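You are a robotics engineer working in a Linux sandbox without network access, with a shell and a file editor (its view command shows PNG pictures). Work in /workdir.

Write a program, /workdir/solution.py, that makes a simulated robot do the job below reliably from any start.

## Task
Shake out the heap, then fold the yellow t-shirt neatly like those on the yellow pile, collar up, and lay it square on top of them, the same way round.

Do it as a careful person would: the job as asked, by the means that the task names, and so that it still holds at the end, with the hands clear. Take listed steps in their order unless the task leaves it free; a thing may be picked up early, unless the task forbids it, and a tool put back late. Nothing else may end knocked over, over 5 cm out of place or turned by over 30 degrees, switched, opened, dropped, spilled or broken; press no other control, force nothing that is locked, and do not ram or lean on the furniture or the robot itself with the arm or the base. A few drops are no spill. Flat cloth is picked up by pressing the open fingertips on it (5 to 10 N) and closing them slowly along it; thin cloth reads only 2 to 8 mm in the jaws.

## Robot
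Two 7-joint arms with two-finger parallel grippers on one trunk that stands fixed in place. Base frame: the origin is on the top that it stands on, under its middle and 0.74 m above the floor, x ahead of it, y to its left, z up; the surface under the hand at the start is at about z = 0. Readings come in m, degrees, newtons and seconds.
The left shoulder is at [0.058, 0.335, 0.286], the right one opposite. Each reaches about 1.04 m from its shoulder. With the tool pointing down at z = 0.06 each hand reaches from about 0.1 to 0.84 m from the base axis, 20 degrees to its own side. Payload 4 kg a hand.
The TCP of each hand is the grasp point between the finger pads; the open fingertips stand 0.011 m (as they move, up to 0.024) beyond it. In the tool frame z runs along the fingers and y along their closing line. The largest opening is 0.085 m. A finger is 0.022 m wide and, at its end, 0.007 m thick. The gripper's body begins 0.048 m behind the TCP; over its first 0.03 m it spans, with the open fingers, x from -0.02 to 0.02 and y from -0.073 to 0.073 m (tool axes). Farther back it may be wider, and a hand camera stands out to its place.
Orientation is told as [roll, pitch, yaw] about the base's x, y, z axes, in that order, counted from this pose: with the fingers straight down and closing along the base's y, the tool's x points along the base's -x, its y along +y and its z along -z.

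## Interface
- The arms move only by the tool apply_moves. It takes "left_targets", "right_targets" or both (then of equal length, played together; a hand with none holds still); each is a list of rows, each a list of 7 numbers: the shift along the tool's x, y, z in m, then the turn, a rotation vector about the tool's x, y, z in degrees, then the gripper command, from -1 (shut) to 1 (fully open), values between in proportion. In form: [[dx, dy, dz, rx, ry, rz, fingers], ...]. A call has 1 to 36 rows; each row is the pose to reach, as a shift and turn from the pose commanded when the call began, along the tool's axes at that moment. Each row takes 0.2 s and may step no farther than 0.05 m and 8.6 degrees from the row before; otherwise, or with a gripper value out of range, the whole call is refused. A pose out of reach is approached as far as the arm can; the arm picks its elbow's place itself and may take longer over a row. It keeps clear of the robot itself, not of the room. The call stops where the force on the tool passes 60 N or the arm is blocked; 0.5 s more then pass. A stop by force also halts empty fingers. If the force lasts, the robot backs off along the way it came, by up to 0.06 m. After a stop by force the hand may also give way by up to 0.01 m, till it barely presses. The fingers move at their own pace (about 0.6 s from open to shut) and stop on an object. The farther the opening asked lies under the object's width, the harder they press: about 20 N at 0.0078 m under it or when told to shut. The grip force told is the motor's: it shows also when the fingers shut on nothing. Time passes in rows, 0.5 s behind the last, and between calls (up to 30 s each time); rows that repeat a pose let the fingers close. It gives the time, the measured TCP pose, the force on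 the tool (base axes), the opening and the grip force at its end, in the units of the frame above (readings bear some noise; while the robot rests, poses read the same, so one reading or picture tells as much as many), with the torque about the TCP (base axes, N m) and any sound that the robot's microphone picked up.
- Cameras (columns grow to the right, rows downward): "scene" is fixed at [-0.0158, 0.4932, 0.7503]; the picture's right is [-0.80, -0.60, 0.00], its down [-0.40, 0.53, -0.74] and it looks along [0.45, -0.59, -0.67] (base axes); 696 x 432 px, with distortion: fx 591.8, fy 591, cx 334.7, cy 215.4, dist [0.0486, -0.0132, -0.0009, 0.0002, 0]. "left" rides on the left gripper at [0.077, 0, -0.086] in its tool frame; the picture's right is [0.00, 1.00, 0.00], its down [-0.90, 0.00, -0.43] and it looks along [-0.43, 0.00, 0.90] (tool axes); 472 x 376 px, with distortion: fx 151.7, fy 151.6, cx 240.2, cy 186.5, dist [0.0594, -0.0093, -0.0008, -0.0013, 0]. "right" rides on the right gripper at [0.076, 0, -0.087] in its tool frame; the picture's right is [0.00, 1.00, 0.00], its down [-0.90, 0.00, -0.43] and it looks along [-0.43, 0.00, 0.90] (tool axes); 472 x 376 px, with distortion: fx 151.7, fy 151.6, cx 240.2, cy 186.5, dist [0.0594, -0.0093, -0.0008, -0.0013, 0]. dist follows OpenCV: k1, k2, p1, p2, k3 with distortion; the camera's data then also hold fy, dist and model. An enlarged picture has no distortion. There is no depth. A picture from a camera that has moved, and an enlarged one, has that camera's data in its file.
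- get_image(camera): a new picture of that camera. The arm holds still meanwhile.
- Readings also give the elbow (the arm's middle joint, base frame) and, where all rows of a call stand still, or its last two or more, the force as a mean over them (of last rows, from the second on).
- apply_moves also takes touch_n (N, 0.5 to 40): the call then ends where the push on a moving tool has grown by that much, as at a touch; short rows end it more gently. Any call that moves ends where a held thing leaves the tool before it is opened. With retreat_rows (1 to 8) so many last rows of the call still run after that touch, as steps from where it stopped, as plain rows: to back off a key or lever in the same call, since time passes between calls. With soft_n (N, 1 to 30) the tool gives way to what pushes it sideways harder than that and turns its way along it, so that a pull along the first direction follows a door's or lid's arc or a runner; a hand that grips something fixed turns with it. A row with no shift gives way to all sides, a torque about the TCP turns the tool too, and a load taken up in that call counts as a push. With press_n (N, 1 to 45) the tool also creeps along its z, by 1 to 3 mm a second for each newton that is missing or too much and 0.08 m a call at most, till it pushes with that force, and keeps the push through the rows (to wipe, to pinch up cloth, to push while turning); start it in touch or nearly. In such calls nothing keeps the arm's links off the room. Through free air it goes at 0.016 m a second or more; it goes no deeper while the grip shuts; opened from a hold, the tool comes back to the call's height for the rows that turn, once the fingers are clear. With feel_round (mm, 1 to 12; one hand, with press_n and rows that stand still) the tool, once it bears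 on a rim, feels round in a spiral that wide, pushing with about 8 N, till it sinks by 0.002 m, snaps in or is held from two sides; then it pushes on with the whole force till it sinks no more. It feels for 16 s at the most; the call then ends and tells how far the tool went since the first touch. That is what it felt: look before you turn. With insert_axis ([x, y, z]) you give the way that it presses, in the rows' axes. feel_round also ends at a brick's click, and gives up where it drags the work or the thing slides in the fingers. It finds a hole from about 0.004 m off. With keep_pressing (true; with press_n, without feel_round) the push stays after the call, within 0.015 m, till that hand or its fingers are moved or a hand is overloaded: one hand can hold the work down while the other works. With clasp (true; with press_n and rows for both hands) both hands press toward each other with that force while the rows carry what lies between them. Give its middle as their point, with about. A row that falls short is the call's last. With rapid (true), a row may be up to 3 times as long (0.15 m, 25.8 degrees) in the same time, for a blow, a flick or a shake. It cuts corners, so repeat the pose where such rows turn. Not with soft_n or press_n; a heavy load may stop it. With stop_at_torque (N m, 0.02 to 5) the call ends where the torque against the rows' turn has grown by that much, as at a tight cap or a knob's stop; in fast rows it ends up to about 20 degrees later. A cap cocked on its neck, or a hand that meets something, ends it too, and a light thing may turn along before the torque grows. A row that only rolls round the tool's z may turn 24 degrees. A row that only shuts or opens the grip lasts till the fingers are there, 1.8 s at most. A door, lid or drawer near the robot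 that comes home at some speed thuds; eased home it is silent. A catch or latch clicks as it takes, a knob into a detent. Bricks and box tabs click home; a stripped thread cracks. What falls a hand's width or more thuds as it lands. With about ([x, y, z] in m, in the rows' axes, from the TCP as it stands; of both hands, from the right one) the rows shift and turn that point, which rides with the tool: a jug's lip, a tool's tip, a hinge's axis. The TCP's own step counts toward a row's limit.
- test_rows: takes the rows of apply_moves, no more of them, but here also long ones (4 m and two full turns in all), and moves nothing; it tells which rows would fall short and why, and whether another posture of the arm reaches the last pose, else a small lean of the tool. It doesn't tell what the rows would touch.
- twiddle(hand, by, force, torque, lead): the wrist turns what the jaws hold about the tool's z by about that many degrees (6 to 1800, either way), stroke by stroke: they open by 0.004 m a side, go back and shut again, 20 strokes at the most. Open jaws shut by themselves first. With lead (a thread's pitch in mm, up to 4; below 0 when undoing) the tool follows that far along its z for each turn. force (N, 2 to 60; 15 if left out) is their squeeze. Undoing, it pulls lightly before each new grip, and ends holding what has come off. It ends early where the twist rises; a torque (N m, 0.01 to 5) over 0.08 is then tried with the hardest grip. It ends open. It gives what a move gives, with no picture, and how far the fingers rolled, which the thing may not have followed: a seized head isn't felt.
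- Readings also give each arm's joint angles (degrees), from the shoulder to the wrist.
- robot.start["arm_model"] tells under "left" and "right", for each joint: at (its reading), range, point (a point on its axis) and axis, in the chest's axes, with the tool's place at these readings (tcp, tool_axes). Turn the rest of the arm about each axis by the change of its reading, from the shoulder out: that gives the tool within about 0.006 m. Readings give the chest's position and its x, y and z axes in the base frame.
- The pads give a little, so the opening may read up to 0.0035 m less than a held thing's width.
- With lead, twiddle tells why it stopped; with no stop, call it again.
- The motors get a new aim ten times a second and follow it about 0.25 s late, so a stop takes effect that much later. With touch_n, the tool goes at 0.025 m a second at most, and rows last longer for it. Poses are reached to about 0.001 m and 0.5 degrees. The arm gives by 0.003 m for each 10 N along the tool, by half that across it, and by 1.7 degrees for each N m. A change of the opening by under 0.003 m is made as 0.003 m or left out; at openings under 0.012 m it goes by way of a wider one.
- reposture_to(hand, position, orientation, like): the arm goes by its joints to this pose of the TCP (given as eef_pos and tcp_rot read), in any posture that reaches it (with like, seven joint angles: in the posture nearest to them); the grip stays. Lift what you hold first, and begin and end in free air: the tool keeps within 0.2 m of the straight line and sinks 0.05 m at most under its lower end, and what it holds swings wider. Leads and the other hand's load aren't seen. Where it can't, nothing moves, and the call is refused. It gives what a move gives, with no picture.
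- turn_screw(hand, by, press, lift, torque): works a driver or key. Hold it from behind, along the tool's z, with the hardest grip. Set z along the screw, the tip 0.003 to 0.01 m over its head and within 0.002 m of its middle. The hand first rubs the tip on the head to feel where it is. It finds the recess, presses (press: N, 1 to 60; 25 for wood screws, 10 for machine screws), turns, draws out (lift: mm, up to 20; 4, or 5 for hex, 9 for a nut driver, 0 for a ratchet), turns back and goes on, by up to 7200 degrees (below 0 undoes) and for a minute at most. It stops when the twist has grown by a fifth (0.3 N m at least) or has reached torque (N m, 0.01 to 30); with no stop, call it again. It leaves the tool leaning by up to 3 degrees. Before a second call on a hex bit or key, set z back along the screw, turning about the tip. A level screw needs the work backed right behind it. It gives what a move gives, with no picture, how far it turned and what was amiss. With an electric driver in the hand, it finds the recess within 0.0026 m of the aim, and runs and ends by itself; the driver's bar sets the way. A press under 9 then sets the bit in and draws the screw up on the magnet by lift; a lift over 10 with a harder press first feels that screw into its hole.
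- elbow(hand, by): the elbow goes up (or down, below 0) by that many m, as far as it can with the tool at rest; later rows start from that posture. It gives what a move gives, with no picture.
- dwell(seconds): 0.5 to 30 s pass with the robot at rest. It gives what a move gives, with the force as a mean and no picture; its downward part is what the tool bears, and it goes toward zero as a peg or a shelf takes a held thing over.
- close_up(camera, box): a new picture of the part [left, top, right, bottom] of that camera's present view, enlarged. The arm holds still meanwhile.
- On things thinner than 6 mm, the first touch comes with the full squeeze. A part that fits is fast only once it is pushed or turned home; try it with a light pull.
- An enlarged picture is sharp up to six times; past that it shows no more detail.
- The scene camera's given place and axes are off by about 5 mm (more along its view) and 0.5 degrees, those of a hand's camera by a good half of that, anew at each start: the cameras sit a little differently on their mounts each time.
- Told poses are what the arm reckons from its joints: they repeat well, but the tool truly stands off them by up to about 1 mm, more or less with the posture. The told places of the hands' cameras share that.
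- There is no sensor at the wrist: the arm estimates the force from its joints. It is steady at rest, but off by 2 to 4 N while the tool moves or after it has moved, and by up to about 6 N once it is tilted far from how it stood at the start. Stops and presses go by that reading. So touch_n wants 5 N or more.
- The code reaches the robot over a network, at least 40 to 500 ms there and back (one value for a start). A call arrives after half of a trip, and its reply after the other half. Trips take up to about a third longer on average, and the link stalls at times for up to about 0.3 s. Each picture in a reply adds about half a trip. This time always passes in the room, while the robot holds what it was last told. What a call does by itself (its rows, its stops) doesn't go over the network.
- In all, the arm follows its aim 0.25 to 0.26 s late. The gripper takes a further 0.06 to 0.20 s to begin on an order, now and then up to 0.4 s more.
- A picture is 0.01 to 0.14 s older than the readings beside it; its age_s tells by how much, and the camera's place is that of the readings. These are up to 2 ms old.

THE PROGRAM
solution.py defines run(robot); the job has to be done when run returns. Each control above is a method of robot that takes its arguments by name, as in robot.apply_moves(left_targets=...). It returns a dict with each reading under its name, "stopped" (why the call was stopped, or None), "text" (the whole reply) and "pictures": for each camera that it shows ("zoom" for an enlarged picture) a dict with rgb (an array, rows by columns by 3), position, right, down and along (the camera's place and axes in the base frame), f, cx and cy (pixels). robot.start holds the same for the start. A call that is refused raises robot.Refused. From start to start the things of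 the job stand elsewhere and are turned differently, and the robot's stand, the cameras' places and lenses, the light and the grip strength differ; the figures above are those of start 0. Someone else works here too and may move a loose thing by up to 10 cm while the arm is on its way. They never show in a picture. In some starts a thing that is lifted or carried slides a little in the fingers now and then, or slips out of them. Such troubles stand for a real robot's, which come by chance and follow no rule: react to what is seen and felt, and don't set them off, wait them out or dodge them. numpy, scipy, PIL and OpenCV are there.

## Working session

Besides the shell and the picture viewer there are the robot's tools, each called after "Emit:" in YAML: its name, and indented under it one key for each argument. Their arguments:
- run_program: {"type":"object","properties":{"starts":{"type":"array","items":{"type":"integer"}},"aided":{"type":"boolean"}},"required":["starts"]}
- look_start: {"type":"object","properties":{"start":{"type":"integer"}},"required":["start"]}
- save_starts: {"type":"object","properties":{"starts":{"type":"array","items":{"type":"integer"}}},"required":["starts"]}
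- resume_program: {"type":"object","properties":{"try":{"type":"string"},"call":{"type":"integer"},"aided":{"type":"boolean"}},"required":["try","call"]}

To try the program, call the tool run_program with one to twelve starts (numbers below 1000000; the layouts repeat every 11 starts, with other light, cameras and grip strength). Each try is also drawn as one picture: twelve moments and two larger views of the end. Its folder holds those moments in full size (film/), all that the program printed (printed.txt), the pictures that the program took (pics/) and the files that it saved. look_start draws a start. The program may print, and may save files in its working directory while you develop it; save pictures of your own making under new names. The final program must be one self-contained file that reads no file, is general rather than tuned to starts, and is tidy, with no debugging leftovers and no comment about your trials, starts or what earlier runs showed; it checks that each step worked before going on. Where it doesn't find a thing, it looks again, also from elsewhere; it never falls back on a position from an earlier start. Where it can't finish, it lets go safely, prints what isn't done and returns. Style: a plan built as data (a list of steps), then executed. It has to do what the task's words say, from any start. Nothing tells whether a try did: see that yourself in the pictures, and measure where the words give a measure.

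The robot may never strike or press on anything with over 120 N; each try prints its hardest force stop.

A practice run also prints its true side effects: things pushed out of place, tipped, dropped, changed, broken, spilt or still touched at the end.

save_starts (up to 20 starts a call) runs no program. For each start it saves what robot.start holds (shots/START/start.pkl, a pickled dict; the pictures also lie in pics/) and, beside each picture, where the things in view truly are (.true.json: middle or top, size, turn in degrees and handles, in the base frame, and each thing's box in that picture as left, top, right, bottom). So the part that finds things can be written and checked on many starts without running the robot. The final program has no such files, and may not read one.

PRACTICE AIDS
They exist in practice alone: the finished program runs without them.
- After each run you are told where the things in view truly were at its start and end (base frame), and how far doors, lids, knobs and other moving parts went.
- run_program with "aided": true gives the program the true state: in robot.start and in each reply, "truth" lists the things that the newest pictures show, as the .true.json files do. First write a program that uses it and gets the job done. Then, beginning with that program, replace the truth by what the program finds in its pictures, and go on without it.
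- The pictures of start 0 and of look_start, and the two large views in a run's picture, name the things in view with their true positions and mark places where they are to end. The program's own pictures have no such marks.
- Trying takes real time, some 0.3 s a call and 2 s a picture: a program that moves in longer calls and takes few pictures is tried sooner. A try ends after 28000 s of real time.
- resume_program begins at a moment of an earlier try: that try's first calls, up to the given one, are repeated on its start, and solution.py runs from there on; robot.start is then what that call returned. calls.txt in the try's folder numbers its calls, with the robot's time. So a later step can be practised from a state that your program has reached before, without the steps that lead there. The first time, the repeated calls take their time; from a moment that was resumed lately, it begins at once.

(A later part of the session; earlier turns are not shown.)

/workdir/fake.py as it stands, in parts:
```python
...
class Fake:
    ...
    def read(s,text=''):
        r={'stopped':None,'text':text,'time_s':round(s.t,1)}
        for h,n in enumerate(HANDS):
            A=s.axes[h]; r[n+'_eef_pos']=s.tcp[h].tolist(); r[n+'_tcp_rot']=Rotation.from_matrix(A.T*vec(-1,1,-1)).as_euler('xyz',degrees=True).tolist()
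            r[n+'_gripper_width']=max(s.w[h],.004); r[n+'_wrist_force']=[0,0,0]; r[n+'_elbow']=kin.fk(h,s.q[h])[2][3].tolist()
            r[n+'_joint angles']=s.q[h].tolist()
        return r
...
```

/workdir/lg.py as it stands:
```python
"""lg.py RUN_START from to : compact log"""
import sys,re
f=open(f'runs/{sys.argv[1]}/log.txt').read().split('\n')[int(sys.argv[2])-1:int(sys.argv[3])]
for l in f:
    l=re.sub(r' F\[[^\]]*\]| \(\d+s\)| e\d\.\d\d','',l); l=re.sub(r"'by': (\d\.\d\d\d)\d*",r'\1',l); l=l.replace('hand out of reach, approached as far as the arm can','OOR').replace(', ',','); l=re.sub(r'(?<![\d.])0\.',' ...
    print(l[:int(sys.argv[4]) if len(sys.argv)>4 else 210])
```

```bash
cd /workdir; export OMP_NUM_THREADS=1 OPENBLAS_NUM_THREADS=1; n=$(grep -n "was blocked" runs/023_start146/log.txt | head -1 | cut -d: -f1); python3 lg.py 023_start146 $((n-12)) $((n)) 200; echo; grep -h "drift 0 of" runs/02[23]*/log.txt | awk '{print $5, $6}' | sort -rn | head -30 | paste - - - - - - ; echo; python3 - <<'E'
import glob,re
# strain predicted for steps that were taken although not clear
for f in sorted(glob.glob('runs/02[23]*/log.txt')):
    L=open(f).read().split('\n')
    for a,b in zip(L,L[1:]):
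        if a.startswith('  drift 0 of') and ' apply ' in b and float(a.split()[4])>3: print(f[-11:-8],a[:150])
E
```

```text
  #266 apply 3  t599.5  l [.587,.208,.139] w.0041 J[29,50,24,65,-9,80,-25] | r [.449,.169,.133] w.0032 J[40,45,-13,75,-2,48,-34] |
  drift 0 of 5 6.5 apartL 26 [[32,54,25,55,-8,87,-29],[33,42,-16,82,-4,44,-28]]
  #267 elbow 0 {'hand': 'left',.006} t600.5  l [.588,.208,.139] w.0041 J[28,50,23,65,-8,80,-26] | r [.449,.169,.133] w.0032 J[40,45,-13,75,-2,48,-33] |
  drift 0 of 5 6.0 apartL 26 [[32,54,23,55,-7,87,-30],[33,42,-16,82,-4,44,-28]]
  #268 apply 3  t602.0  l [.597,.169,.149] w.0041 J[31,54,23,55,-7,87,-30] | r [.458,.133,.142] w.0032 J[34,42,-16,82,-4,44,-28] |
  drift 0 of 4 3.8 apartL 26 [[34,58,23,47,-7,92,-34],[26,40,-19,89,-6,38,-23]]
  #269 apply 3  t603.3  l [.606,.131,.142] w.0041 J[34,59,23,46,-6,92,-34] | r [.467,.096,.137] w.0032 J[27,40,-18,89,-6,38,-23] |
  drift 2 of 3 8.7 wall 210 [[43,68,24,44,-7,76,-44],[-9,56,-40,108,-11,11,5]]
  #270 apply 6  t605.1  l [.627,.039,.099] w.0041 J[40,64,23,41,-7,85,-41] | r [.488,.005,.093] w.0032 J[2,44,-33,106,-12,19,-3] |
  drift 0 of 1 8.7 wall 210 [[43,68,23,44,-7,76,-45],[-9,56,-40,108,-11,11,5]]
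  #271 elbow 0 {'hand': 'right',.020} t607.0  l [.627,.04,.099] w.0041 J[40,64,23,41,-7,85,-41] | r [.488,.005,.092] w.0032 J[11,40,-19,106,-38,23,19] |
  drift 0 of 1 4.8 wall 210 [[43,68,23,44,-7,76,-45],[-4,53,-32,108,-42,14,33]]
  #272 apply 4  t608.5 ['the right upper arm leant on something,up to 109 N','hardest press of base,trunk or arm so far: 100 N','stopped in row 4 (right hand): the arm was blocked (upper arm on someth

27.4 apartL	26.8 apartL	24.9 apartL	24.0 apartL	21.3 apartL	21.1 apartL
20.4 apartL	16.4 apartL	15.7 apartL	13.5 trunk	13.5 apartL	13.5 apartL
11.8 apartL	11.4 apartL	10.9 apartL	10.9 apartL	10.2 wall	10.1 apartL
10.1 apartL	9.8 apartL	9.6 apartL	9.3 apartL	9.3 apartL	9.1 apartL
9.1 apartL	9.0 apartL	9.0 apartL	9.0 apartL	8.9 apartL	8.7 wall

122   drift 0 of 4 7.0 apartL 29 [[30.0, 44.0, 23.0, 67.0, -8.0, 70.0, 39.0], [49.0, 34.0, -26.0, 90.0, 17.0, 52.0, -14.0]]
122   drift 0 of 3 8.7 apartL 29 [[28.0, 45.0, 21.0, 72.0, -8.0, 59.0, 45.0], [56.0, 38.0, -20.0, 87.0, 13.0, 45.0, -4.0]]
122   drift 0 of 2 5.4 apartL 30 [[22.0, 46.0, 16.0, 80.0, -15.0, 46.0, 48.0], [58.0, 45.0, -18.0, 85.0, 15.0, 44.0, -3.0]]
122   drift 0 of 11 4.7 apartL 30 [[21.0, 46.0, 15.0, 85.0, -20.0, 40.0, 41.0], [60.0, 47.0, -16.0, 83.0, 15.0, 45.0, -7.0]]
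122   drift 0 of 10 7.5 apartL 30 [[28.0, 43.0, 22.0, 83.0, -17.0, 46.0, 29.0], [59.0, 41.0, -16.0, 86.0, 13.0, 46.0, -10.0]]
122   drift 0 of 9 11.4 apartL 29 [[33.0, 40.0, 27.0, 79.0, -15.0, 54.0, 17.0], [60.0, 36.0, -15.0, 86.0, 11.0, 50.0, -15.0]]
122   drift 0 of 8 9.8 apartL 29 [[29.0, 37.0, 23.0, 74.0, -15.0, 62.0, 17.0], [60.0, 31.0, -15.0, 83.0, 9.0, 56.0, -16.0]]
122   drift 0 of 7 4.3 apartL 30 [[25.0, 34.0, 21.0, 68.0, -18.0, 71.0, 19.0], [58.0, 26.0, -17.0, 81.0, 7.0, 61.0, -15.0]]
122   drift 0 of 6 6.3 apartL 29 [[21.0, 33.0, 19.0, 61.0, -22.0, 80.0, 19.0], [57.0, 21.0, -19.0, 80.0, 7.0, 64.0, -10.0]]
122   drift 0 of 5 4.4 apartL 29 [[19.0, 31.0, 18.0, 53.0, -23.0, 88.0, 18.0], [55.0, 18.0, -20.0, 75.0, 6.0, 69.0, -3.0]]
122   drift 0 of 4 5.0 apartL 29 [[17.0, 35.0, 20.0, 45.0, -20.0, 97.0, 14.0], [55.0, 19.0, -20.0, 72.0, 7.0, 77.0, -2.0]]
122   drift 0 of 1 3.7 apartL 28 [[22.0, 19.0, 26.0, 60.0, -8.0, 102.0, 61.0], [54.0, 32.0, -32.0, 42.0, 18.0, 104.0, 44.0]]
122   drift 0 of 2 4.3 apartL 28 [[22.0, 21.0, 24.0, 57.0, -8.0, 104.0, 59.0], [64.0, 30.0, -1.0, 41.0, 1.0, 105.0, 53.0]]
122   drift 0 of 1 4.2 apartL 28 [[22.0, 19.0, 26.0, 59.0, -9.0, 103.0, 61.0], [65.0, 29.0, -2.0, 43.0, 2.0, 103.0, 53.0]]
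122   drift 0 of 3 6.9 apartL 30 [[19.0, 22.0, 36.0, 114.0, -18.0, 48.0, 19.0], [76.0, 52.0, 9.0, 53.0, -10.0, 74.0, 8.0]]
122   drift 0 of 2 4.1 apartL 30 [[11.0, 29.0, 26.0, 118.0, -21.0, 38.0, 21.0], [76.0, 54.0, 8.0, 61.0, -10.0, 63.0, 9.0]]
122   drift 0 of 1 4.2 apartL 31 [[7.0, 37.0, 20.0, 119.0, -26.0, 29.0, 25.0], [77.0, 57.0, 8.0, 67.0, -9.0, 51.0, 9.0]]
122   drift 0 of 8 3.8 apartL 31 [[13.0, 31.0, 24.0, 116.0, -20.0, 37.0, 20.0], [76.0, 52.0, 9.0, 67.0, -8.0, 57.0, 7.0]]
122   drift 0 of 7 3.1 apartL 30 [[17.0, 25.0, 26.0, 113.0, -15.0, 46.0, 16.0], [75.0, 48.0, 9.0, 65.0, -8.0, 65.0, 6.0]]
122   drift 0 of 5 3.7 apartL 26 [[23.0, 16.0, 26.0, 99.0, -8.0, 67.0, 9.0], [74.0, 39.0, 10.0, 60.0, -6.0, 79.0, 4.0]]
122   drift 0 of 4 3.4 apartL 26 [[24.0, 13.0, 25.0, 90.0, -7.0, 78.0, 8.0], [74.0, 34.0, 12.0, 57.0, -7.0, 86.0, 4.0]]
122   drift 0 of 3 6.5 apartL 29 [[22.0, 40.0, 19.0, 81.0, -23.0, 50.0, 48.0], [54.0, 45.0, -19.0, 71.0, 12.0, 62.0, -6.0]]
122   drift 0 of 2 4.0 apartL 30 [[20.0, 45.0, 17.0, 83.0, -26.0, 45.0, 55.0], [56.0, 51.0, -17.0, 71.0, 14.0, 59.0, -7.0]]
122   drift 0 of 11 3.8 apartL 29 [[22.0, 47.0, 18.0, 84.0, -26.0, 42.0, 48.0], [57.0, 51.0, -16.0, 73.0, 15.0, 57.0, -9.0]]
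122   drift 0 of 10 7.0 apartL 29 [[29.0, 43.0, 25.0, 83.0, -24.0, 47.0, 34.0], [55.0, 45.0, -17.0, 76.0, 14.0, 57.0, -9.0]]
122   drift 0 of 9 10.1 apartL 29 [[34.0, 40.0, 29.0, 80.0, -19.0, 54.0, 18.0], [54.0, 39.0, -18.0, 79.0, 12.0, 57.0, -9.0]]
122   drift 0 of 8 8.9 apartL 28 [[31.0, 37.0, 24.0, 72.0, -12.0, 64.0, 14.0], [53.0, 34.0, -19.0, 79.0, 11.0, 60.0, -9.0]]
122   drift 0 of 7 9.0 apartL 28 [[28.0, 36.0, 21.0, 64.0, -12.0, 74.0, 12.0], [52.0, 29.0, -19.0, 77.0, 9.0, 64.0, -10.0]]
122   drift 0 of 6 3.6 apartL 29 [[23.0, 35.0, 16.0, 55.0, -12.0, 84.0, 11.0], [52.0, 24.0, -19.0, 76.0, 7.0, 67.0, -12.0]]
122   drift 0 of 5 4.5 apartL 28 [[20.0, 35.0, 14.0, 44.0, -15.0, 95.0, 10.0], [52.0, 18.0, -19.0, 76.0, 8.0, 68.0, -14.0]]
122   drift 0 of 4 4.5 apartL 28 [[19.0, 35.0, 15.0, 44.0, -14.0, 98.0, 9.0], [53.0, 20.0, -20.0, 71.0, 9.0, 76.0, -12.0]]
122   drift 0 of 3 3.2 apartL 29 [[21.0, 40.0, 9.0, 79.0, -10.0, 50.0, 24.0], [53.0, 40.0, -24.0, 82.0, 17.0, 54.0, -13.0]]
122   drift 0 of 11 3.1 apartL 30 [[24.0, 47.0, 11.0, 82.0, -11.0, 42.0, 24.0], [57.0, 46.0, -17.0, 86.0, 16.0, 44.0, -15.0]]
122   drift 0 of 10 4.5 apartL 30 [[29.0, 44.0, 15.0, 77.0, -8.0, 51.0, 18.0], [56.0, 40.0, -18.0, 89.0, 14.0, 44.0, -17.0]]
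122   drift 0 of 9 7.3 apartL 29 [[31.0, 43.0, 17.0, 72.0, -5.0, 60.0, 15.0], [57.0, 34.0, -17.0, 90.0, 13.0, 45.0, -21.0]]
122   drift 0 of 8 6.4 apartL 29 [[29.0, 40.0, 16.0, 66.0, -6.0, 69.0, 18.0], [58.0, 29.0, -16.0, 87.0, 11.0, 52.0, -24.0]]
122   drift 0 of 4 3.3 apartL 29 [[14.0, 36.0, 12.0, 44.0, -20.0, 97.0, 17.0], [60.0, 22.0, -17.0, 67.0, 11.0, 82.0, -17.0]]
123   drift 0 of 3 4.4 apartL 24 [[39.0, 35.0, -21.0, 91.0, 14.0, 56.0, -50.0], [31.0, 49.0, 13.0, 59.0, -9.0, 72.0, 142.0]]
123   drift 0 of 12 3.8 apartL 24 [[37.0, 43.0, -16.0, 88.0, 35.0, 83.0, -49.0], [32.0, 52.0, 16.0, 66.0, -55.0, 51.0, -8.0]]
124   drift 0 of 3 5.4 apartL 27 [[27.0, 38.0, 26.0, 41.0, -15.0, 97.0, -114.0], [38.0, 29.0, -25.0, 58.0, 11.0, 90.0, 58.0]]
124   drift 0 of 2 6.2 apartL 27 [[26.0, 32.0, 26.0, 40.0, -14.0, 97.0, -113.0], [41.0, 32.0, -26.0, 41.0, 11.0, 102.0, 62.0]]
124   drift 0 of 1 6.4 apartL 27 [[25.0, 32.0, 26.0, 40.0, -13.0, 99.0, -111.0], [41.0, 33.0, -27.0, 39.0, 11.0, 100.0, 66.0]]
124   drift 0 of 1 5.6 apartL 27 [[25.0, 32.0, 26.0, 40.0, -13.0, 98.0, -111.0], [40.0, 32.0, -27.0, 41.0, 11.0, 99.0, 65.0]]
124   drift 0 of 1 5.3 apartL 27 [[25.0, 32.0, 26.0, 40.0, -14.0, 97.0, -110.0], [40.0, 32.0, -27.0, 42.0, 11.0, 99.0, 65.0]]
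124   drift 0 of 13 6.2 apartL 27 [[22.0, 25.0, 26.0, 55.0, -11.0, 88.0, -104.0], [48.0, 34.0, -25.0, 41.0, 14.0, 94.0, 55.0]]
124   drift 0 of 12 5.2 apartL 27 [[19.0, 20.0, 26.0, 65.0, -11.0, 81.0, -98.0], [55.0, 36.0, -23.0, 40.0, 17.0, 88.0, 46.0]]
124   drift 0 of 11 4.2 apartL 27 [[14.0, 17.0, 28.0, 71.0, -11.0, 78.0, -92.0], [60.0, 38.0, -21.0, 40.0, 19.0, 81.0, 37.0]]
124   drift 0 of 10 3.8 apartL 29 [[8.0, 17.0, 29.0, 73.0, -12.0, 78.0, -85.0], [62.0, 40.0, -20.0, 40.0, 18.0, 73.0, 29.0]]
124   drift 0 of 9 7.3 apartL 28 [[11.0, 22.0, 27.0, 72.0, -13.0, 79.0, -90.0], [60.0, 42.0, -20.0, 40.0, 17.0, 80.0, 31.0]]
124   drift 0 of 8 6.0 apartL 28 [[8.0, 28.0, 15.0, 68.0, -9.0, 81.0, -98.0], [58.0, 41.0, -19.0, 50.0, 18.0, 78.0, 32.0]]
124   drift 0 of 7 4.9 apartL 28 [[10.0, 35.0, 14.0, 64.0, -11.0, 83.0, -101.0], [55.0, 38.0, -19.0, 62.0, 19.0, 71.0, 31.0]]
125   drift 0 of 1 3.6 apartL 25 [[94.0, 47.0, 41.0, 136.0, 40.0, 7.0, -75.0], [72.0, 38.0, 18.0, 135.0, 64.0, 18.0, -94.0]]
125   drift 0 of 1 20.4 apartL 28 [[90.0, 44.0, 36.0, 136.0, 54.0, 10.0, -88.0], [85.0, 42.0, 34.0, 136.0, 46.0, 10.0, -79.0]]
125   drift 0 of 11 5.6 apartL 24 [[57.0, 34.0, -31.0, 45.0, 33.0, 104.0, 17.0], [20.0, 23.0, 18.0, 63.0, -25.0, 83.0, 85.0]]
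125   drift 0 of 10 4.6 apartL 20 [[52.0, 41.0, -47.0, 39.0, 40.0, 101.0, 13.0], [10.0, 24.0, 18.0, 64.0, -29.0, 87.0, 93.0]]
125   drift 0 of 9 5.8 apartL 24 [[47.0, 36.0, -36.0, 52.0, 24.0, 94.0, 14.0], [20.0, 31.0, 18.0, 57.0, -21.0, 90.0, 82.0]]
125   drift 0 of 8 3.7 apartL 24 [[46.0, 29.0, -26.0, 70.0, 17.0, 81.0, 18.0], [22.0, 37.0, 10.0, 53.0, -14.0, 91.0, 73.0]]
128   drift 0 of 9 7.2 apartL 29 [[29.0, 27.0, 32.0, 68.0, -14.0, 88.0, 12.0], [55.0, 25.0, -37.0, 72.0, 14.0, 87.0, -12.0]]
130   drift 0 of 3 3.1 apartL 32 [[10.0, 24.0, 31.0, 111.0, -16.0, 50.0, 18.0], [67.0, 38.0, -21.0, 84.0, 14.0, 60.0, -11.0]]
130   drift 0 of 1 15.7 apartL 28 [[63.0, 46.0, 22.0, 138.0, 82.0, 23.0, -75.0], [63.0, 52.0, 25.0, 91.0, -14.0, 18.0, 80.0]]
130   drift 0 of 2 3.2 apartL 25 [[50.0, 36.0, 1.0, 136.0, 71.0, 40.0, -64.0], [62.0, 47.0, 21.0, 90.0, 0.0, 23.0, 69.0]]
130   drift 0 of 1 5.3 apartL 31 [[-2.0, 36.0, 17.0, 124.0, -25.0, 29.0, 6.0], [77.0, 63.0, 10.0, 53.0, -10.0, 62.0, -36.0]]
130   drift 0 of 2 3.3 apartL 26 [[33.0, 62.0, 25.0, 52.0, -15.0, 91.0, -50.0], [40.0, 41.0, 1.0, 92.0, -17.0, 46.0, 3.0]]
130   drift 0 of 1 3.8 apartL 26 [[33.0, 59.0, 25.0, 49.0, -14.0, 98.0, -50.0], [41.0, 36.0, 1.0, 88.0, -15.0, 53.0, 0.0]]
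130   drift 0 of 10 3.6 apartL 26 [[33.0, 58.0, 25.0, 48.0, -14.0, 99.0, -49.0], [41.0, 35.0, 1.0, 88.0, -15.0, 55.0, -0.0]]
131   drift 0 of 12 3.5 apartL 24 [[82.0, 42.0, -7.0, 82.0, 36.0, 62.0, -33.0], [-37.0, -14.0, -17.0, 100.0, -4.0, 94.0, 18.0]]
131   drift 0 of 8 3.8 apartL 29 [[30.0, 32.0, 31.0, 60.0, -17.0, 91.0, 12.0], [44.0, 23.0, -45.0, 78.0, 16.0, 86.0, -15.0]]
131   drift 0 of 8 4.0 apartL 29 [[30.0, 31.0, 30.0, 60.0, -16.0, 91.0, 12.0], [45.0, 23.0, -42.0, 78.0, 15.0, 86.0, -13.0]]
136   drift 0 of 1 24.0 apartL 28 [[87.0, 43.0, 35.0, 137.0, 55.0, 10.0, -89.0], [88.0, 45.0, 40.0, 138.0, 40.0, 7.0, -76.0]]
136   drift 0 of 12 4.2 apartL 20 [[47.0, 23.0, -30.0, 61.0, 20.0, 93.0, 22.0], [31.0, 25.0, 19.0, 56.0, -16.0, 87.0, 74.0]]
136   drift 0 of 11 4.2 apartL 20 [[54.0, 29.0, -29.0, 54.0, 25.0, 93.0, 19.0], [22.0, 23.0, 19.0, 61.0, -19.0, 87.0, 83.0]]
136   drift 0 of 10 3.4 apartL 20 [[57.0, 34.0, -28.0, 48.0, 26.0, 89.0, 17.0], [15.0, 21.0, 19.0, 66.0, -21.0, 85.0, 91.0]]
136   drift 0 of 9 5.5 apartL 24 [[52.0, 30.0, -29.0, 61.0, 23.0, 84.0, 15.0], [23.0, 27.0, 20.0, 64.0, -18.0, 85.0, 84.0]]
136   drift 0 of 8 6.5 apartL 24 [[48.0, 27.0, -28.0, 74.0, 22.0, 77.0, 14.0], [27.0, 33.0, 19.0, 60.0, -17.0, 87.0, 78.0]]
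136   drift 0 of 7 3.4 apartL 24 [[44.0, 24.0, -28.0, 87.0, 22.0, 68.0, 13.0], [30.0, 40.0, 18.0, 57.0, -17.0, 87.0, 73.0]]
136   drift 0 of 1 21.1 apartL 28 [[83.0, 43.0, 32.0, 138.0, 60.0, 12.0, -96.0], [85.0, 45.0, 40.0, 139.0, 38.0, 7.0, -74.0]]
136   drift 0 of 1 16.4 apartL 28 [[82.0, 42.0, 32.0, 138.0, 57.0, 12.0, -92.0], [80.0, 42.0, 33.0, 139.0, 56.0, 11.0, -92.0]]
138   drift 0 of 8 4.2 apartL 29 [[31.0, 32.0, 33.0, 59.0, -18.0, 91.0, 13.0], [66.0, 17.0, -10.0, 79.0, 3.0, 84.0, -2.0]]
138   drift 0 of 4 4.4 apartL 27 [[48.0, 53.0, 27.0, 51.0, -25.0, 64.0, 23.0], [31.0, 18.0, -22.0, 111.0, 12.0, 45.0, -31.0]]
138   drift 0 of 3 9.6 apartL 28 [[48.0, 58.0, 26.0, 49.0, -26.0, 55.0, 24.0], [36.0, 24.0, -21.0, 111.0, 19.0, 36.0, -34.0]]
138   drift 0 of 2 3.6 apartL 27 [[42.0, 59.0, 11.0, 56.0, -14.0, 41.0, 19.0], [39.0, 32.0, -18.0, 111.0, 22.0, 31.0, -36.0]]
138   drift 0 of 10 3.1 apartL 28 [[42.0, 59.0, 11.0, 48.0, -15.0, 54.0, 11.0], [36.0, 27.0, -22.0, 111.0, 20.0, 37.0, -29.0]]
138   drift 0 of 9 3.4 apartL 28 [[41.0, 57.0, 10.0, 41.0, -15.0, 64.0, 8.0], [33.0, 22.0, -26.0, 109.0, 16.0, 45.0, -22.0]]
138   drift 0 of 10 5.6 apartL 29 [[22.0, 28.0, 18.0, 58.0, -9.0, 95.0, 7.0], [51.0, 26.0, -40.0, 67.0, 16.0, 93.0, -13.0]]
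138   drift 0 of 1 4.4 apartL 24 [[96.0, 43.0, 19.0, 82.0, 15.0, 56.0, -18.0], [-47.0, -13.0, -22.0, 98.0, -6.0, 95.0, 22.0]]
138   drift 0 of 12 4.8 apartL 24 [[95.0, 42.0, 19.0, 82.0, 15.0, 57.0, -17.0], [-46.0, -13.0, -21.0, 98.0, -6.0, 95.0, 23.0]]
139   drift 0 of 8 3.5 apartL 29 [[27.0, 26.0, 26.0, 68.0, -12.0, 88.0, 10.0], [60.0, 22.0, -28.0, 75.0, 10.0, 86.0, -8.0]]
140   drift 0 of 9 7.8 apartL 29 [[28.0, 28.0, 31.0, 66.0, -15.0, 89.0, 12.0], [57.0, 25.0, -33.0, 72.0, 13.0, 87.0, -11.0]]
140   drift 0 of 8 9.1 apartL 29 [[30.0, 26.0, 32.0, 68.0, -14.0, 89.0, 12.0], [55.0, 26.0, -34.0, 70.0, 14.0, 88.0, -12.0]]
140   drift 0 of 3 3.9 apartL 24 [[61.0, 14.0, 23.0, 125.0, -15.0, 45.0, -125.0], [54.0, 58.0, 20.0, 42.0, -18.0, 78.0, 65.0]]
140   drift 0 of 1 6.6 apartL 25 [[60.0, 34.0, 17.0, 130.0, -24.0, 22.0, -120.0], [53.0, 68.0, 19.0, 42.0, -21.0, 71.0, 67.0]]
140   drift 0 of 13 3.9 apartL 24 [[58.0, 26.0, 19.0, 126.0, -22.0, 32.0, -118.0], [52.0, 62.0, 19.0, 47.0, -19.0, 73.0, 68.0]]
140   drift 0 of 12 4.1 apartL 24 [[61.0, 20.0, 21.0, 121.0, -19.0, 41.0, -123.0], [51.0, 57.0, 19.0, 47.0, -17.0, 78.0, 69.0]]
140   drift 0 of 11 3.9 apartL 24 [[62.0, 15.0, 22.0, 114.0, -17.0, 50.0, -126.0], [49.0, 53.0, 19.0, 46.0, -16.0, 82.0, 70.0]]
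140   drift 0 of 10 4.1 apartL 24 [[64.0, 12.0, 22.0, 105.0, -14.0, 61.0, -129.0], [47.0, 48.0, 21.0, 44.0, -17.0, 88.0, 72.0]]
140   drift 0 of 9 3.4 apartL 24 [[64.0, 11.0, 21.0, 93.0, -12.0, 73.0, -130.0], [44.0, 43.0, 20.0, 41.0, -17.0, 92.0, 74.0]]
141   drift 0 of 3 8.5 apartL 30 [[12.0, 23.0, 38.0, 115.0, -19.0, 53.0, 7.0], [76.0, 58.0, 13.0, 41.0, -12.0, 74.0, -37.0]]
141   drift 0 of 2 7.0 apartL 31 [[3.0, 30.0, 28.0, 118.0, -23.0, 44.0, 10.0], [76.0, 63.0, 12.0, 42.0, -12.0, 70.0, -36.0]]
141   drift 0 of 1 5.7 apartL 31 [[-6.0, 38.0, 17.0, 119.0, -23.0, 34.0, 9.0], [76.0, 68.0, 11.0, 41.0, -12.0, 68.0, -36.0]]
141   drift 0 of 9 5.0 apartL 30 [[11.0, 33.0, 26.0, 115.0, -14.0, 44.0, -7.0], [75.0, 58.0, 11.0, 55.0, -12.0, 60.0, -35.0]]
142   drift 0 of 8 4.8 apartL 29 [[28.0, 32.0, 29.0, 59.0, -15.0, 90.0, 12.0], [45.0, 24.0, -43.0, 76.0, 16.0, 87.0, -14.0]]
142   drift 0 of 4 4.4 apartL 26 [[42.0, 55.0, 20.0, 46.0, -28.0, 66.0, 30.0], [20.0, 26.0, -27.0, 101.0, 17.0, 52.0, -42.0]]
142   drift 0 of 3 5.8 apartL 26 [[45.0, 54.0, 21.0, 58.0, -29.0, 44.0, 31.0], [24.0, 27.0, -24.0, 108.0, 26.0, 33.0, -46.0]]
142   drift 0 of 2 5.4 apartL 26 [[45.0, 58.0, 18.0, 62.0, -31.0, 35.0, 34.0], [33.0, 33.0, -16.0, 111.0, 38.0, 26.0, -49.0]]
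142   drift 0 of 11 3.7 apartL 26 [[41.0, 60.0, 13.0, 60.0, -34.0, 37.0, 35.0], [26.0, 36.0, -21.0, 110.0, 35.0, 29.0, -40.0]]
142   drift 0 of 10 4.1 apartL 26 [[42.0, 59.0, 17.0, 51.0, -31.0, 51.0, 27.0], [24.0, 30.0, -25.0, 108.0, 28.0, 36.0, -32.0]]
142   drift 0 of 9 4.6 apartL 27 [[42.0, 58.0, 18.0, 41.0, -30.0, 63.0, 20.0], [25.0, 25.0, -23.0, 104.0, 19.0, 45.0, -23.0]]
142   drift 0 of 9 9.0 apartL 29 [[26.0, 31.0, 30.0, 57.0, -15.0, 93.0, 11.0], [50.0, 26.0, -40.0, 69.0, 16.0, 91.0, -13.0]]
142   drift 0 of 3 13.5 apartL 28 [[51.0, 57.0, 31.0, 51.0, -21.0, 55.0, 20.0], [32.0, 25.0, -30.0, 111.0, 20.0, 44.0, -19.0]]
142   drift 0 of 2 3.5 apartL 27 [[43.0, 58.0, 11.0, 57.0, -3.0, 43.0, 10.0], [35.0, 32.0, -25.0, 112.0, 22.0, 38.0, -20.0]]
142   drift 0 of 1 5.8 apartL 28 [[82.0, 41.0, 32.0, 129.0, 24.0, 11.0, 14.0], [104.0, 45.0, 36.0, 140.0, 33.0, 14.0, -34.0]]
142   drift 0 of 2 3.5 apartL 24 [[68.0, 44.0, -19.0, 85.0, 18.0, 52.0, -83.0], [32.0, 21.0, 23.0, 134.0, -21.0, 35.0, -4.0]]
144   drift 0 of 10 5.4 apartL 31 [[-12.0, 27.0, 31.0, 72.0, -34.0, 99.0, 28.0], [59.0, 27.0, -23.0, 69.0, -4.0, 72.0, 13.0]]
144   drift 0 of 9 3.4 apartL 31 [[-28.0, 36.0, 28.0, 67.0, -42.0, 112.0, 32.0], [55.0, 27.0, -29.0, 77.0, -6.0, 55.0, 30.0]]
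144   drift 0 of 8 4.1 apartL 31 [[-17.0, 26.0, 22.0, 80.0, -30.0, 88.0, 29.0], [55.0, 28.0, -25.0, 79.0, -8.0, 59.0, 18.0]]
144   drift 0 of 1 3.1 apartL 28 [[23.0, 21.0, 26.0, 57.0, -9.0, 104.0, 58.0], [53.0, 30.0, -27.0, 43.0, 15.0, 105.0, 48.0]]
144   drift 0 of 1 3.3 apartL 28 [[23.0, 21.0, 26.0, 56.0, -9.0, 104.0, 58.0], [52.0, 29.0, -27.0, 45.0, 15.0, 104.0, 47.0]]
144   drift 0 of 14 3.7 apartL 31 [[-8.0, 45.0, 19.0, 80.0, -14.0, 90.0, 88.0], [60.0, 40.0, -18.0, 84.0, 1.0, 39.0, 39.0]]
144   drift 0 of 3 4.8 apartL 30 [[2.0, 21.0, 21.0, 113.0, -10.0, 46.0, 83.0], [70.0, 49.0, -9.0, 60.0, 2.0, 67.0, -133.0]]
144   drift 0 of 2 3.5 apartL 31 [[-2.0, 28.0, 18.0, 117.0, -15.0, 36.0, 89.0], [69.0, 53.0, -9.0, 65.0, 1.0, 58.0, -133.0]]
144   drift 0 of 21 3.5 apartL 31 [[3.0, 30.0, 19.0, 118.0, -16.0, 35.0, 86.0], [70.0, 53.0, -7.0, 65.0, 3.0, 59.0, -134.0]]
144   drift 0 of 3 6.3 apartL 30 [[11.0, 22.0, 35.0, 117.0, -18.0, 56.0, 4.0], [67.0, 58.0, -19.0, 42.0, 15.0, 78.0, -50.0]]
144   drift 0 of 2 3.3 apartL 31 [[2.0, 29.0, 25.0, 120.0, -21.0, 45.0, 6.0], [66.0, 62.0, -19.0, 46.0, 14.0, 71.0, -51.0]]
144   drift 0 of 1 3.6 apartL 31 [[-1.0, 37.0, 20.0, 122.0, -27.0, 35.0, 10.0], [67.0, 67.0, -17.0, 47.0, 14.0, 67.0, -52.0]]
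144   drift 0 of 9 3.5 apartL 26 [[22.0, 26.0, 24.0, 83.0, -7.0, 90.0, -39.0], [47.0, 41.0, -23.0, 56.0, 5.0, 80.0, -21.0]]
144   drift 0 of 8 3.9 apartL 26 [[19.0, 26.0, 27.0, 85.0, -2.0, 93.0, -40.0], [47.0, 47.0, -26.0, 48.0, 1.0, 82.0, -17.0]]
144   drift 0 of 7 3.7 apartL 26 [[18.0, 28.0, 32.0, 87.0, 2.0, 94.0, -39.0], [48.0, 51.0, -29.0, 43.0, -2.0, 81.0, -14.0]]
145   drift 0 of 3 4.0 apartL 29 [[16.0, 35.0, 22.0, 91.0, -17.0, 65.0, 1.0], [61.0, 55.0, -10.0, 47.0, 16.0, 75.0, -60.0]]
145   drift 0 of 7 4.5 apartL 26 [[33.0, 43.0, 23.0, 81.0, -7.0, 68.0, -23.0], [45.0, 43.0, -16.0, 83.0, 10.0, 43.0, -53.0]]
145   drift 0 of 6 5.0 apartL 26 [[37.0, 46.0, 23.0, 74.0, -6.0, 74.0, -28.0], [38.0, 39.0, -19.0, 91.0, 8.0, 38.0, -49.0]]
145   drift 0 of 5 5.5 apartL 26 [[40.0, 50.0, 24.0, 65.0, -5.0, 81.0, -32.0], [31.0, 35.0, -22.0, 97.0, 5.0, 34.0, -43.0]]
145   drift 0 of 4 4.6 apartL 26 [[42.0, 55.0, 24.0, 56.0, -5.0, 87.0, -36.0], [24.0, 34.0, -24.0, 103.0, 2.0, 29.0, -36.0]]
145   drift 0 of 12 4.4 apartL 26 [[41.0, 52.0, 21.0, 51.0, -10.0, 88.0, -34.0], [42.0, 26.0, 2.0, 101.0, -5.0, 41.0, -28.0]]
145   drift 0 of 11 4.6 apartL 26 [[41.0, 51.0, 22.0, 44.0, -7.0, 96.0, -35.0], [43.0, 21.0, 2.0, 98.0, -5.0, 46.0, -29.0]]
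145   drift 0 of 10 4.2 apartL 26 [[40.0, 48.0, 22.0, 41.0, -7.0, 102.0, -33.0], [45.0, 19.0, 3.0, 90.0, -4.0, 56.0, -33.0]]
146   drift 0 of 3 3.4 apartL 26 [[14.0, 36.0, 24.0, 88.0, -18.0, 64.0, 1.0], [59.0, 59.0, -17.0, 41.0, 21.0, 74.0, -53.0]]
146   drift 0 of 9 4.4 apartL 26 [[21.0, 45.0, 25.0, 88.0, -16.0, 58.0, -7.0], [52.0, 59.0, -18.0, 54.0, 17.0, 61.0, -53.0]]
146   drift 0 of 8 4.8 apartL 26 [[22.0, 44.0, 21.0, 83.0, -10.0, 62.0, -16.0], [47.0, 53.0, -20.0, 64.0, 15.0, 54.0, -51.0]]
146   drift 0 of 7 5.9 apartL 26 [[26.0, 45.0, 22.0, 78.0, -9.0, 69.0, -21.0], [41.0, 49.0, -23.0, 71.0, 13.0, 50.0, -48.0]]
146   drift 0 of 6 6.5 apartL 26 [[30.0, 48.0, 23.0, 70.0, -7.0, 76.0, -26.0], [35.0, 45.0, -24.0, 79.0, 9.0, 45.0, -42.0]]
146   drift 0 of 5 6.6 apartL 26 [[33.0, 53.0, 24.0, 60.0, -6.0, 84.0, -31.0], [31.0, 40.0, -20.0, 85.0, 0.0, 42.0, -32.0]]
146   drift 0 of 4 3.4 apartL 26 [[35.0, 57.0, 24.0, 51.0, -6.0, 89.0, -34.0], [23.0, 39.0, -24.0, 91.0, -2.0, 37.0, -26.0]]
146   drift 0 of 1 3.3 wall 210 [[44.0, 68.0, 24.0, 45.0, -6.0, 78.0, -44.0], [-2.0, 51.0, -27.0, 107.0, -45.0, 21.0, 37.0]]
146   drift 0 of 3 5.0 apartL 26 [[12.0, 35.0, 24.0, 89.0, -19.0, 61.0, 2.0], [60.0, 58.0, -3.0, 41.0, 5.0, 73.0, -50.0]]
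146   drift 0 of 8 4.8 apartL 26 [[20.0, 46.0, 22.0, 79.0, -12.0, 67.0, -13.0], [50.0, 54.0, -8.0, 60.0, 2.0, 57.0, -42.0]]
146   drift 0 of 7 6.2 apartL 26 [[25.0, 47.0, 24.0, 73.0, -10.0, 73.0, -19.0], [46.0, 49.0, -10.0, 67.0, -0.0, 53.0, -39.0]]
146   drift 0 of 6 6.5 apartL 26 [[29.0, 50.0, 24.0, 65.0, -9.0, 80.0, -25.0], [40.0, 45.0, -13.0, 75.0, -2.0, 48.0, -34.0]]
146   drift 0 of 5 6.0 apartL 26 [[32.0, 54.0, 23.0, 55.0, -7.0, 87.0, -30.0], [33.0, 42.0, -16.0, 82.0, -4.0, 44.0, -28.0]]
146   drift 0 of 4 3.8 apartL 26 [[34.0, 58.0, 23.0, 47.0, -7.0, 92.0, -34.0], [26.0, 40.0, -19.0, 89.0, -6.0, 38.0, -23.0]]
146   drift 0 of 1 4.8 wall 210 [[43.0, 68.0, 23.0, 44.0, -7.0, 76.0, -45.0], [-4.0, 53.0, -32.0, 108.0, -42.0, 14.0, 33.0]]
146   drift 0 of 1 3.7 apartL 27 [[20.0, 30.0, 16.0, 43.0, -15.0, 103.0, 64.0], [46.0, 31.0, -28.0, 42.0, 15.0, 106.0, 40.0]]
146   drift 0 of 1 3.4 apartL 27 [[19.0, 30.0, 16.0, 41.0, -16.0, 104.0, 64.0], [46.0, 31.0, -28.0, 42.0, 15.0, 106.0, 39.0]]
149   drift 0 of 1 4.4 bend- 7 [[39.0, 70.0, -24.0, 40.0, 29.0, 67.0, -13.0], [-42.0, 47.0, -38.0, 137.0, -58.0, 6.0, 104.0]]
```

```bash
cd /workdir; ls; wc -l src/*.py
```

```text
__pycache__
build.sh
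core.py
dev.py
dev2.py
dev_main.py
e1.py
e2.py
e3.py
ed.py
fake.py
fin.py
fk.sh
flips.py
fp.py
gap.py
geo.py
hemlaid.py
hf.py
hooks.py
kin.py
last.py
lg.py
old_survey.py
pics
rig0.py
runs
shots
show.py
solution.py
src
start0
strip.py
sub.py
t_arm.py
t_hc.py
t_ik.py
t_lay.py
t_map.py
t_tr.py
t_w.py
tmp
tools.py
var.py
   69 src/a_base.py
  368 src/b_arms.py
   93 src/c_see.py
  112 src/d_room.py
  222 src/e_cloth.py
  208 src/f_haul.py
  105 src/g_layout.py
  132 src/h_handle.py
  228 src/i_job.py
 1537 total
```

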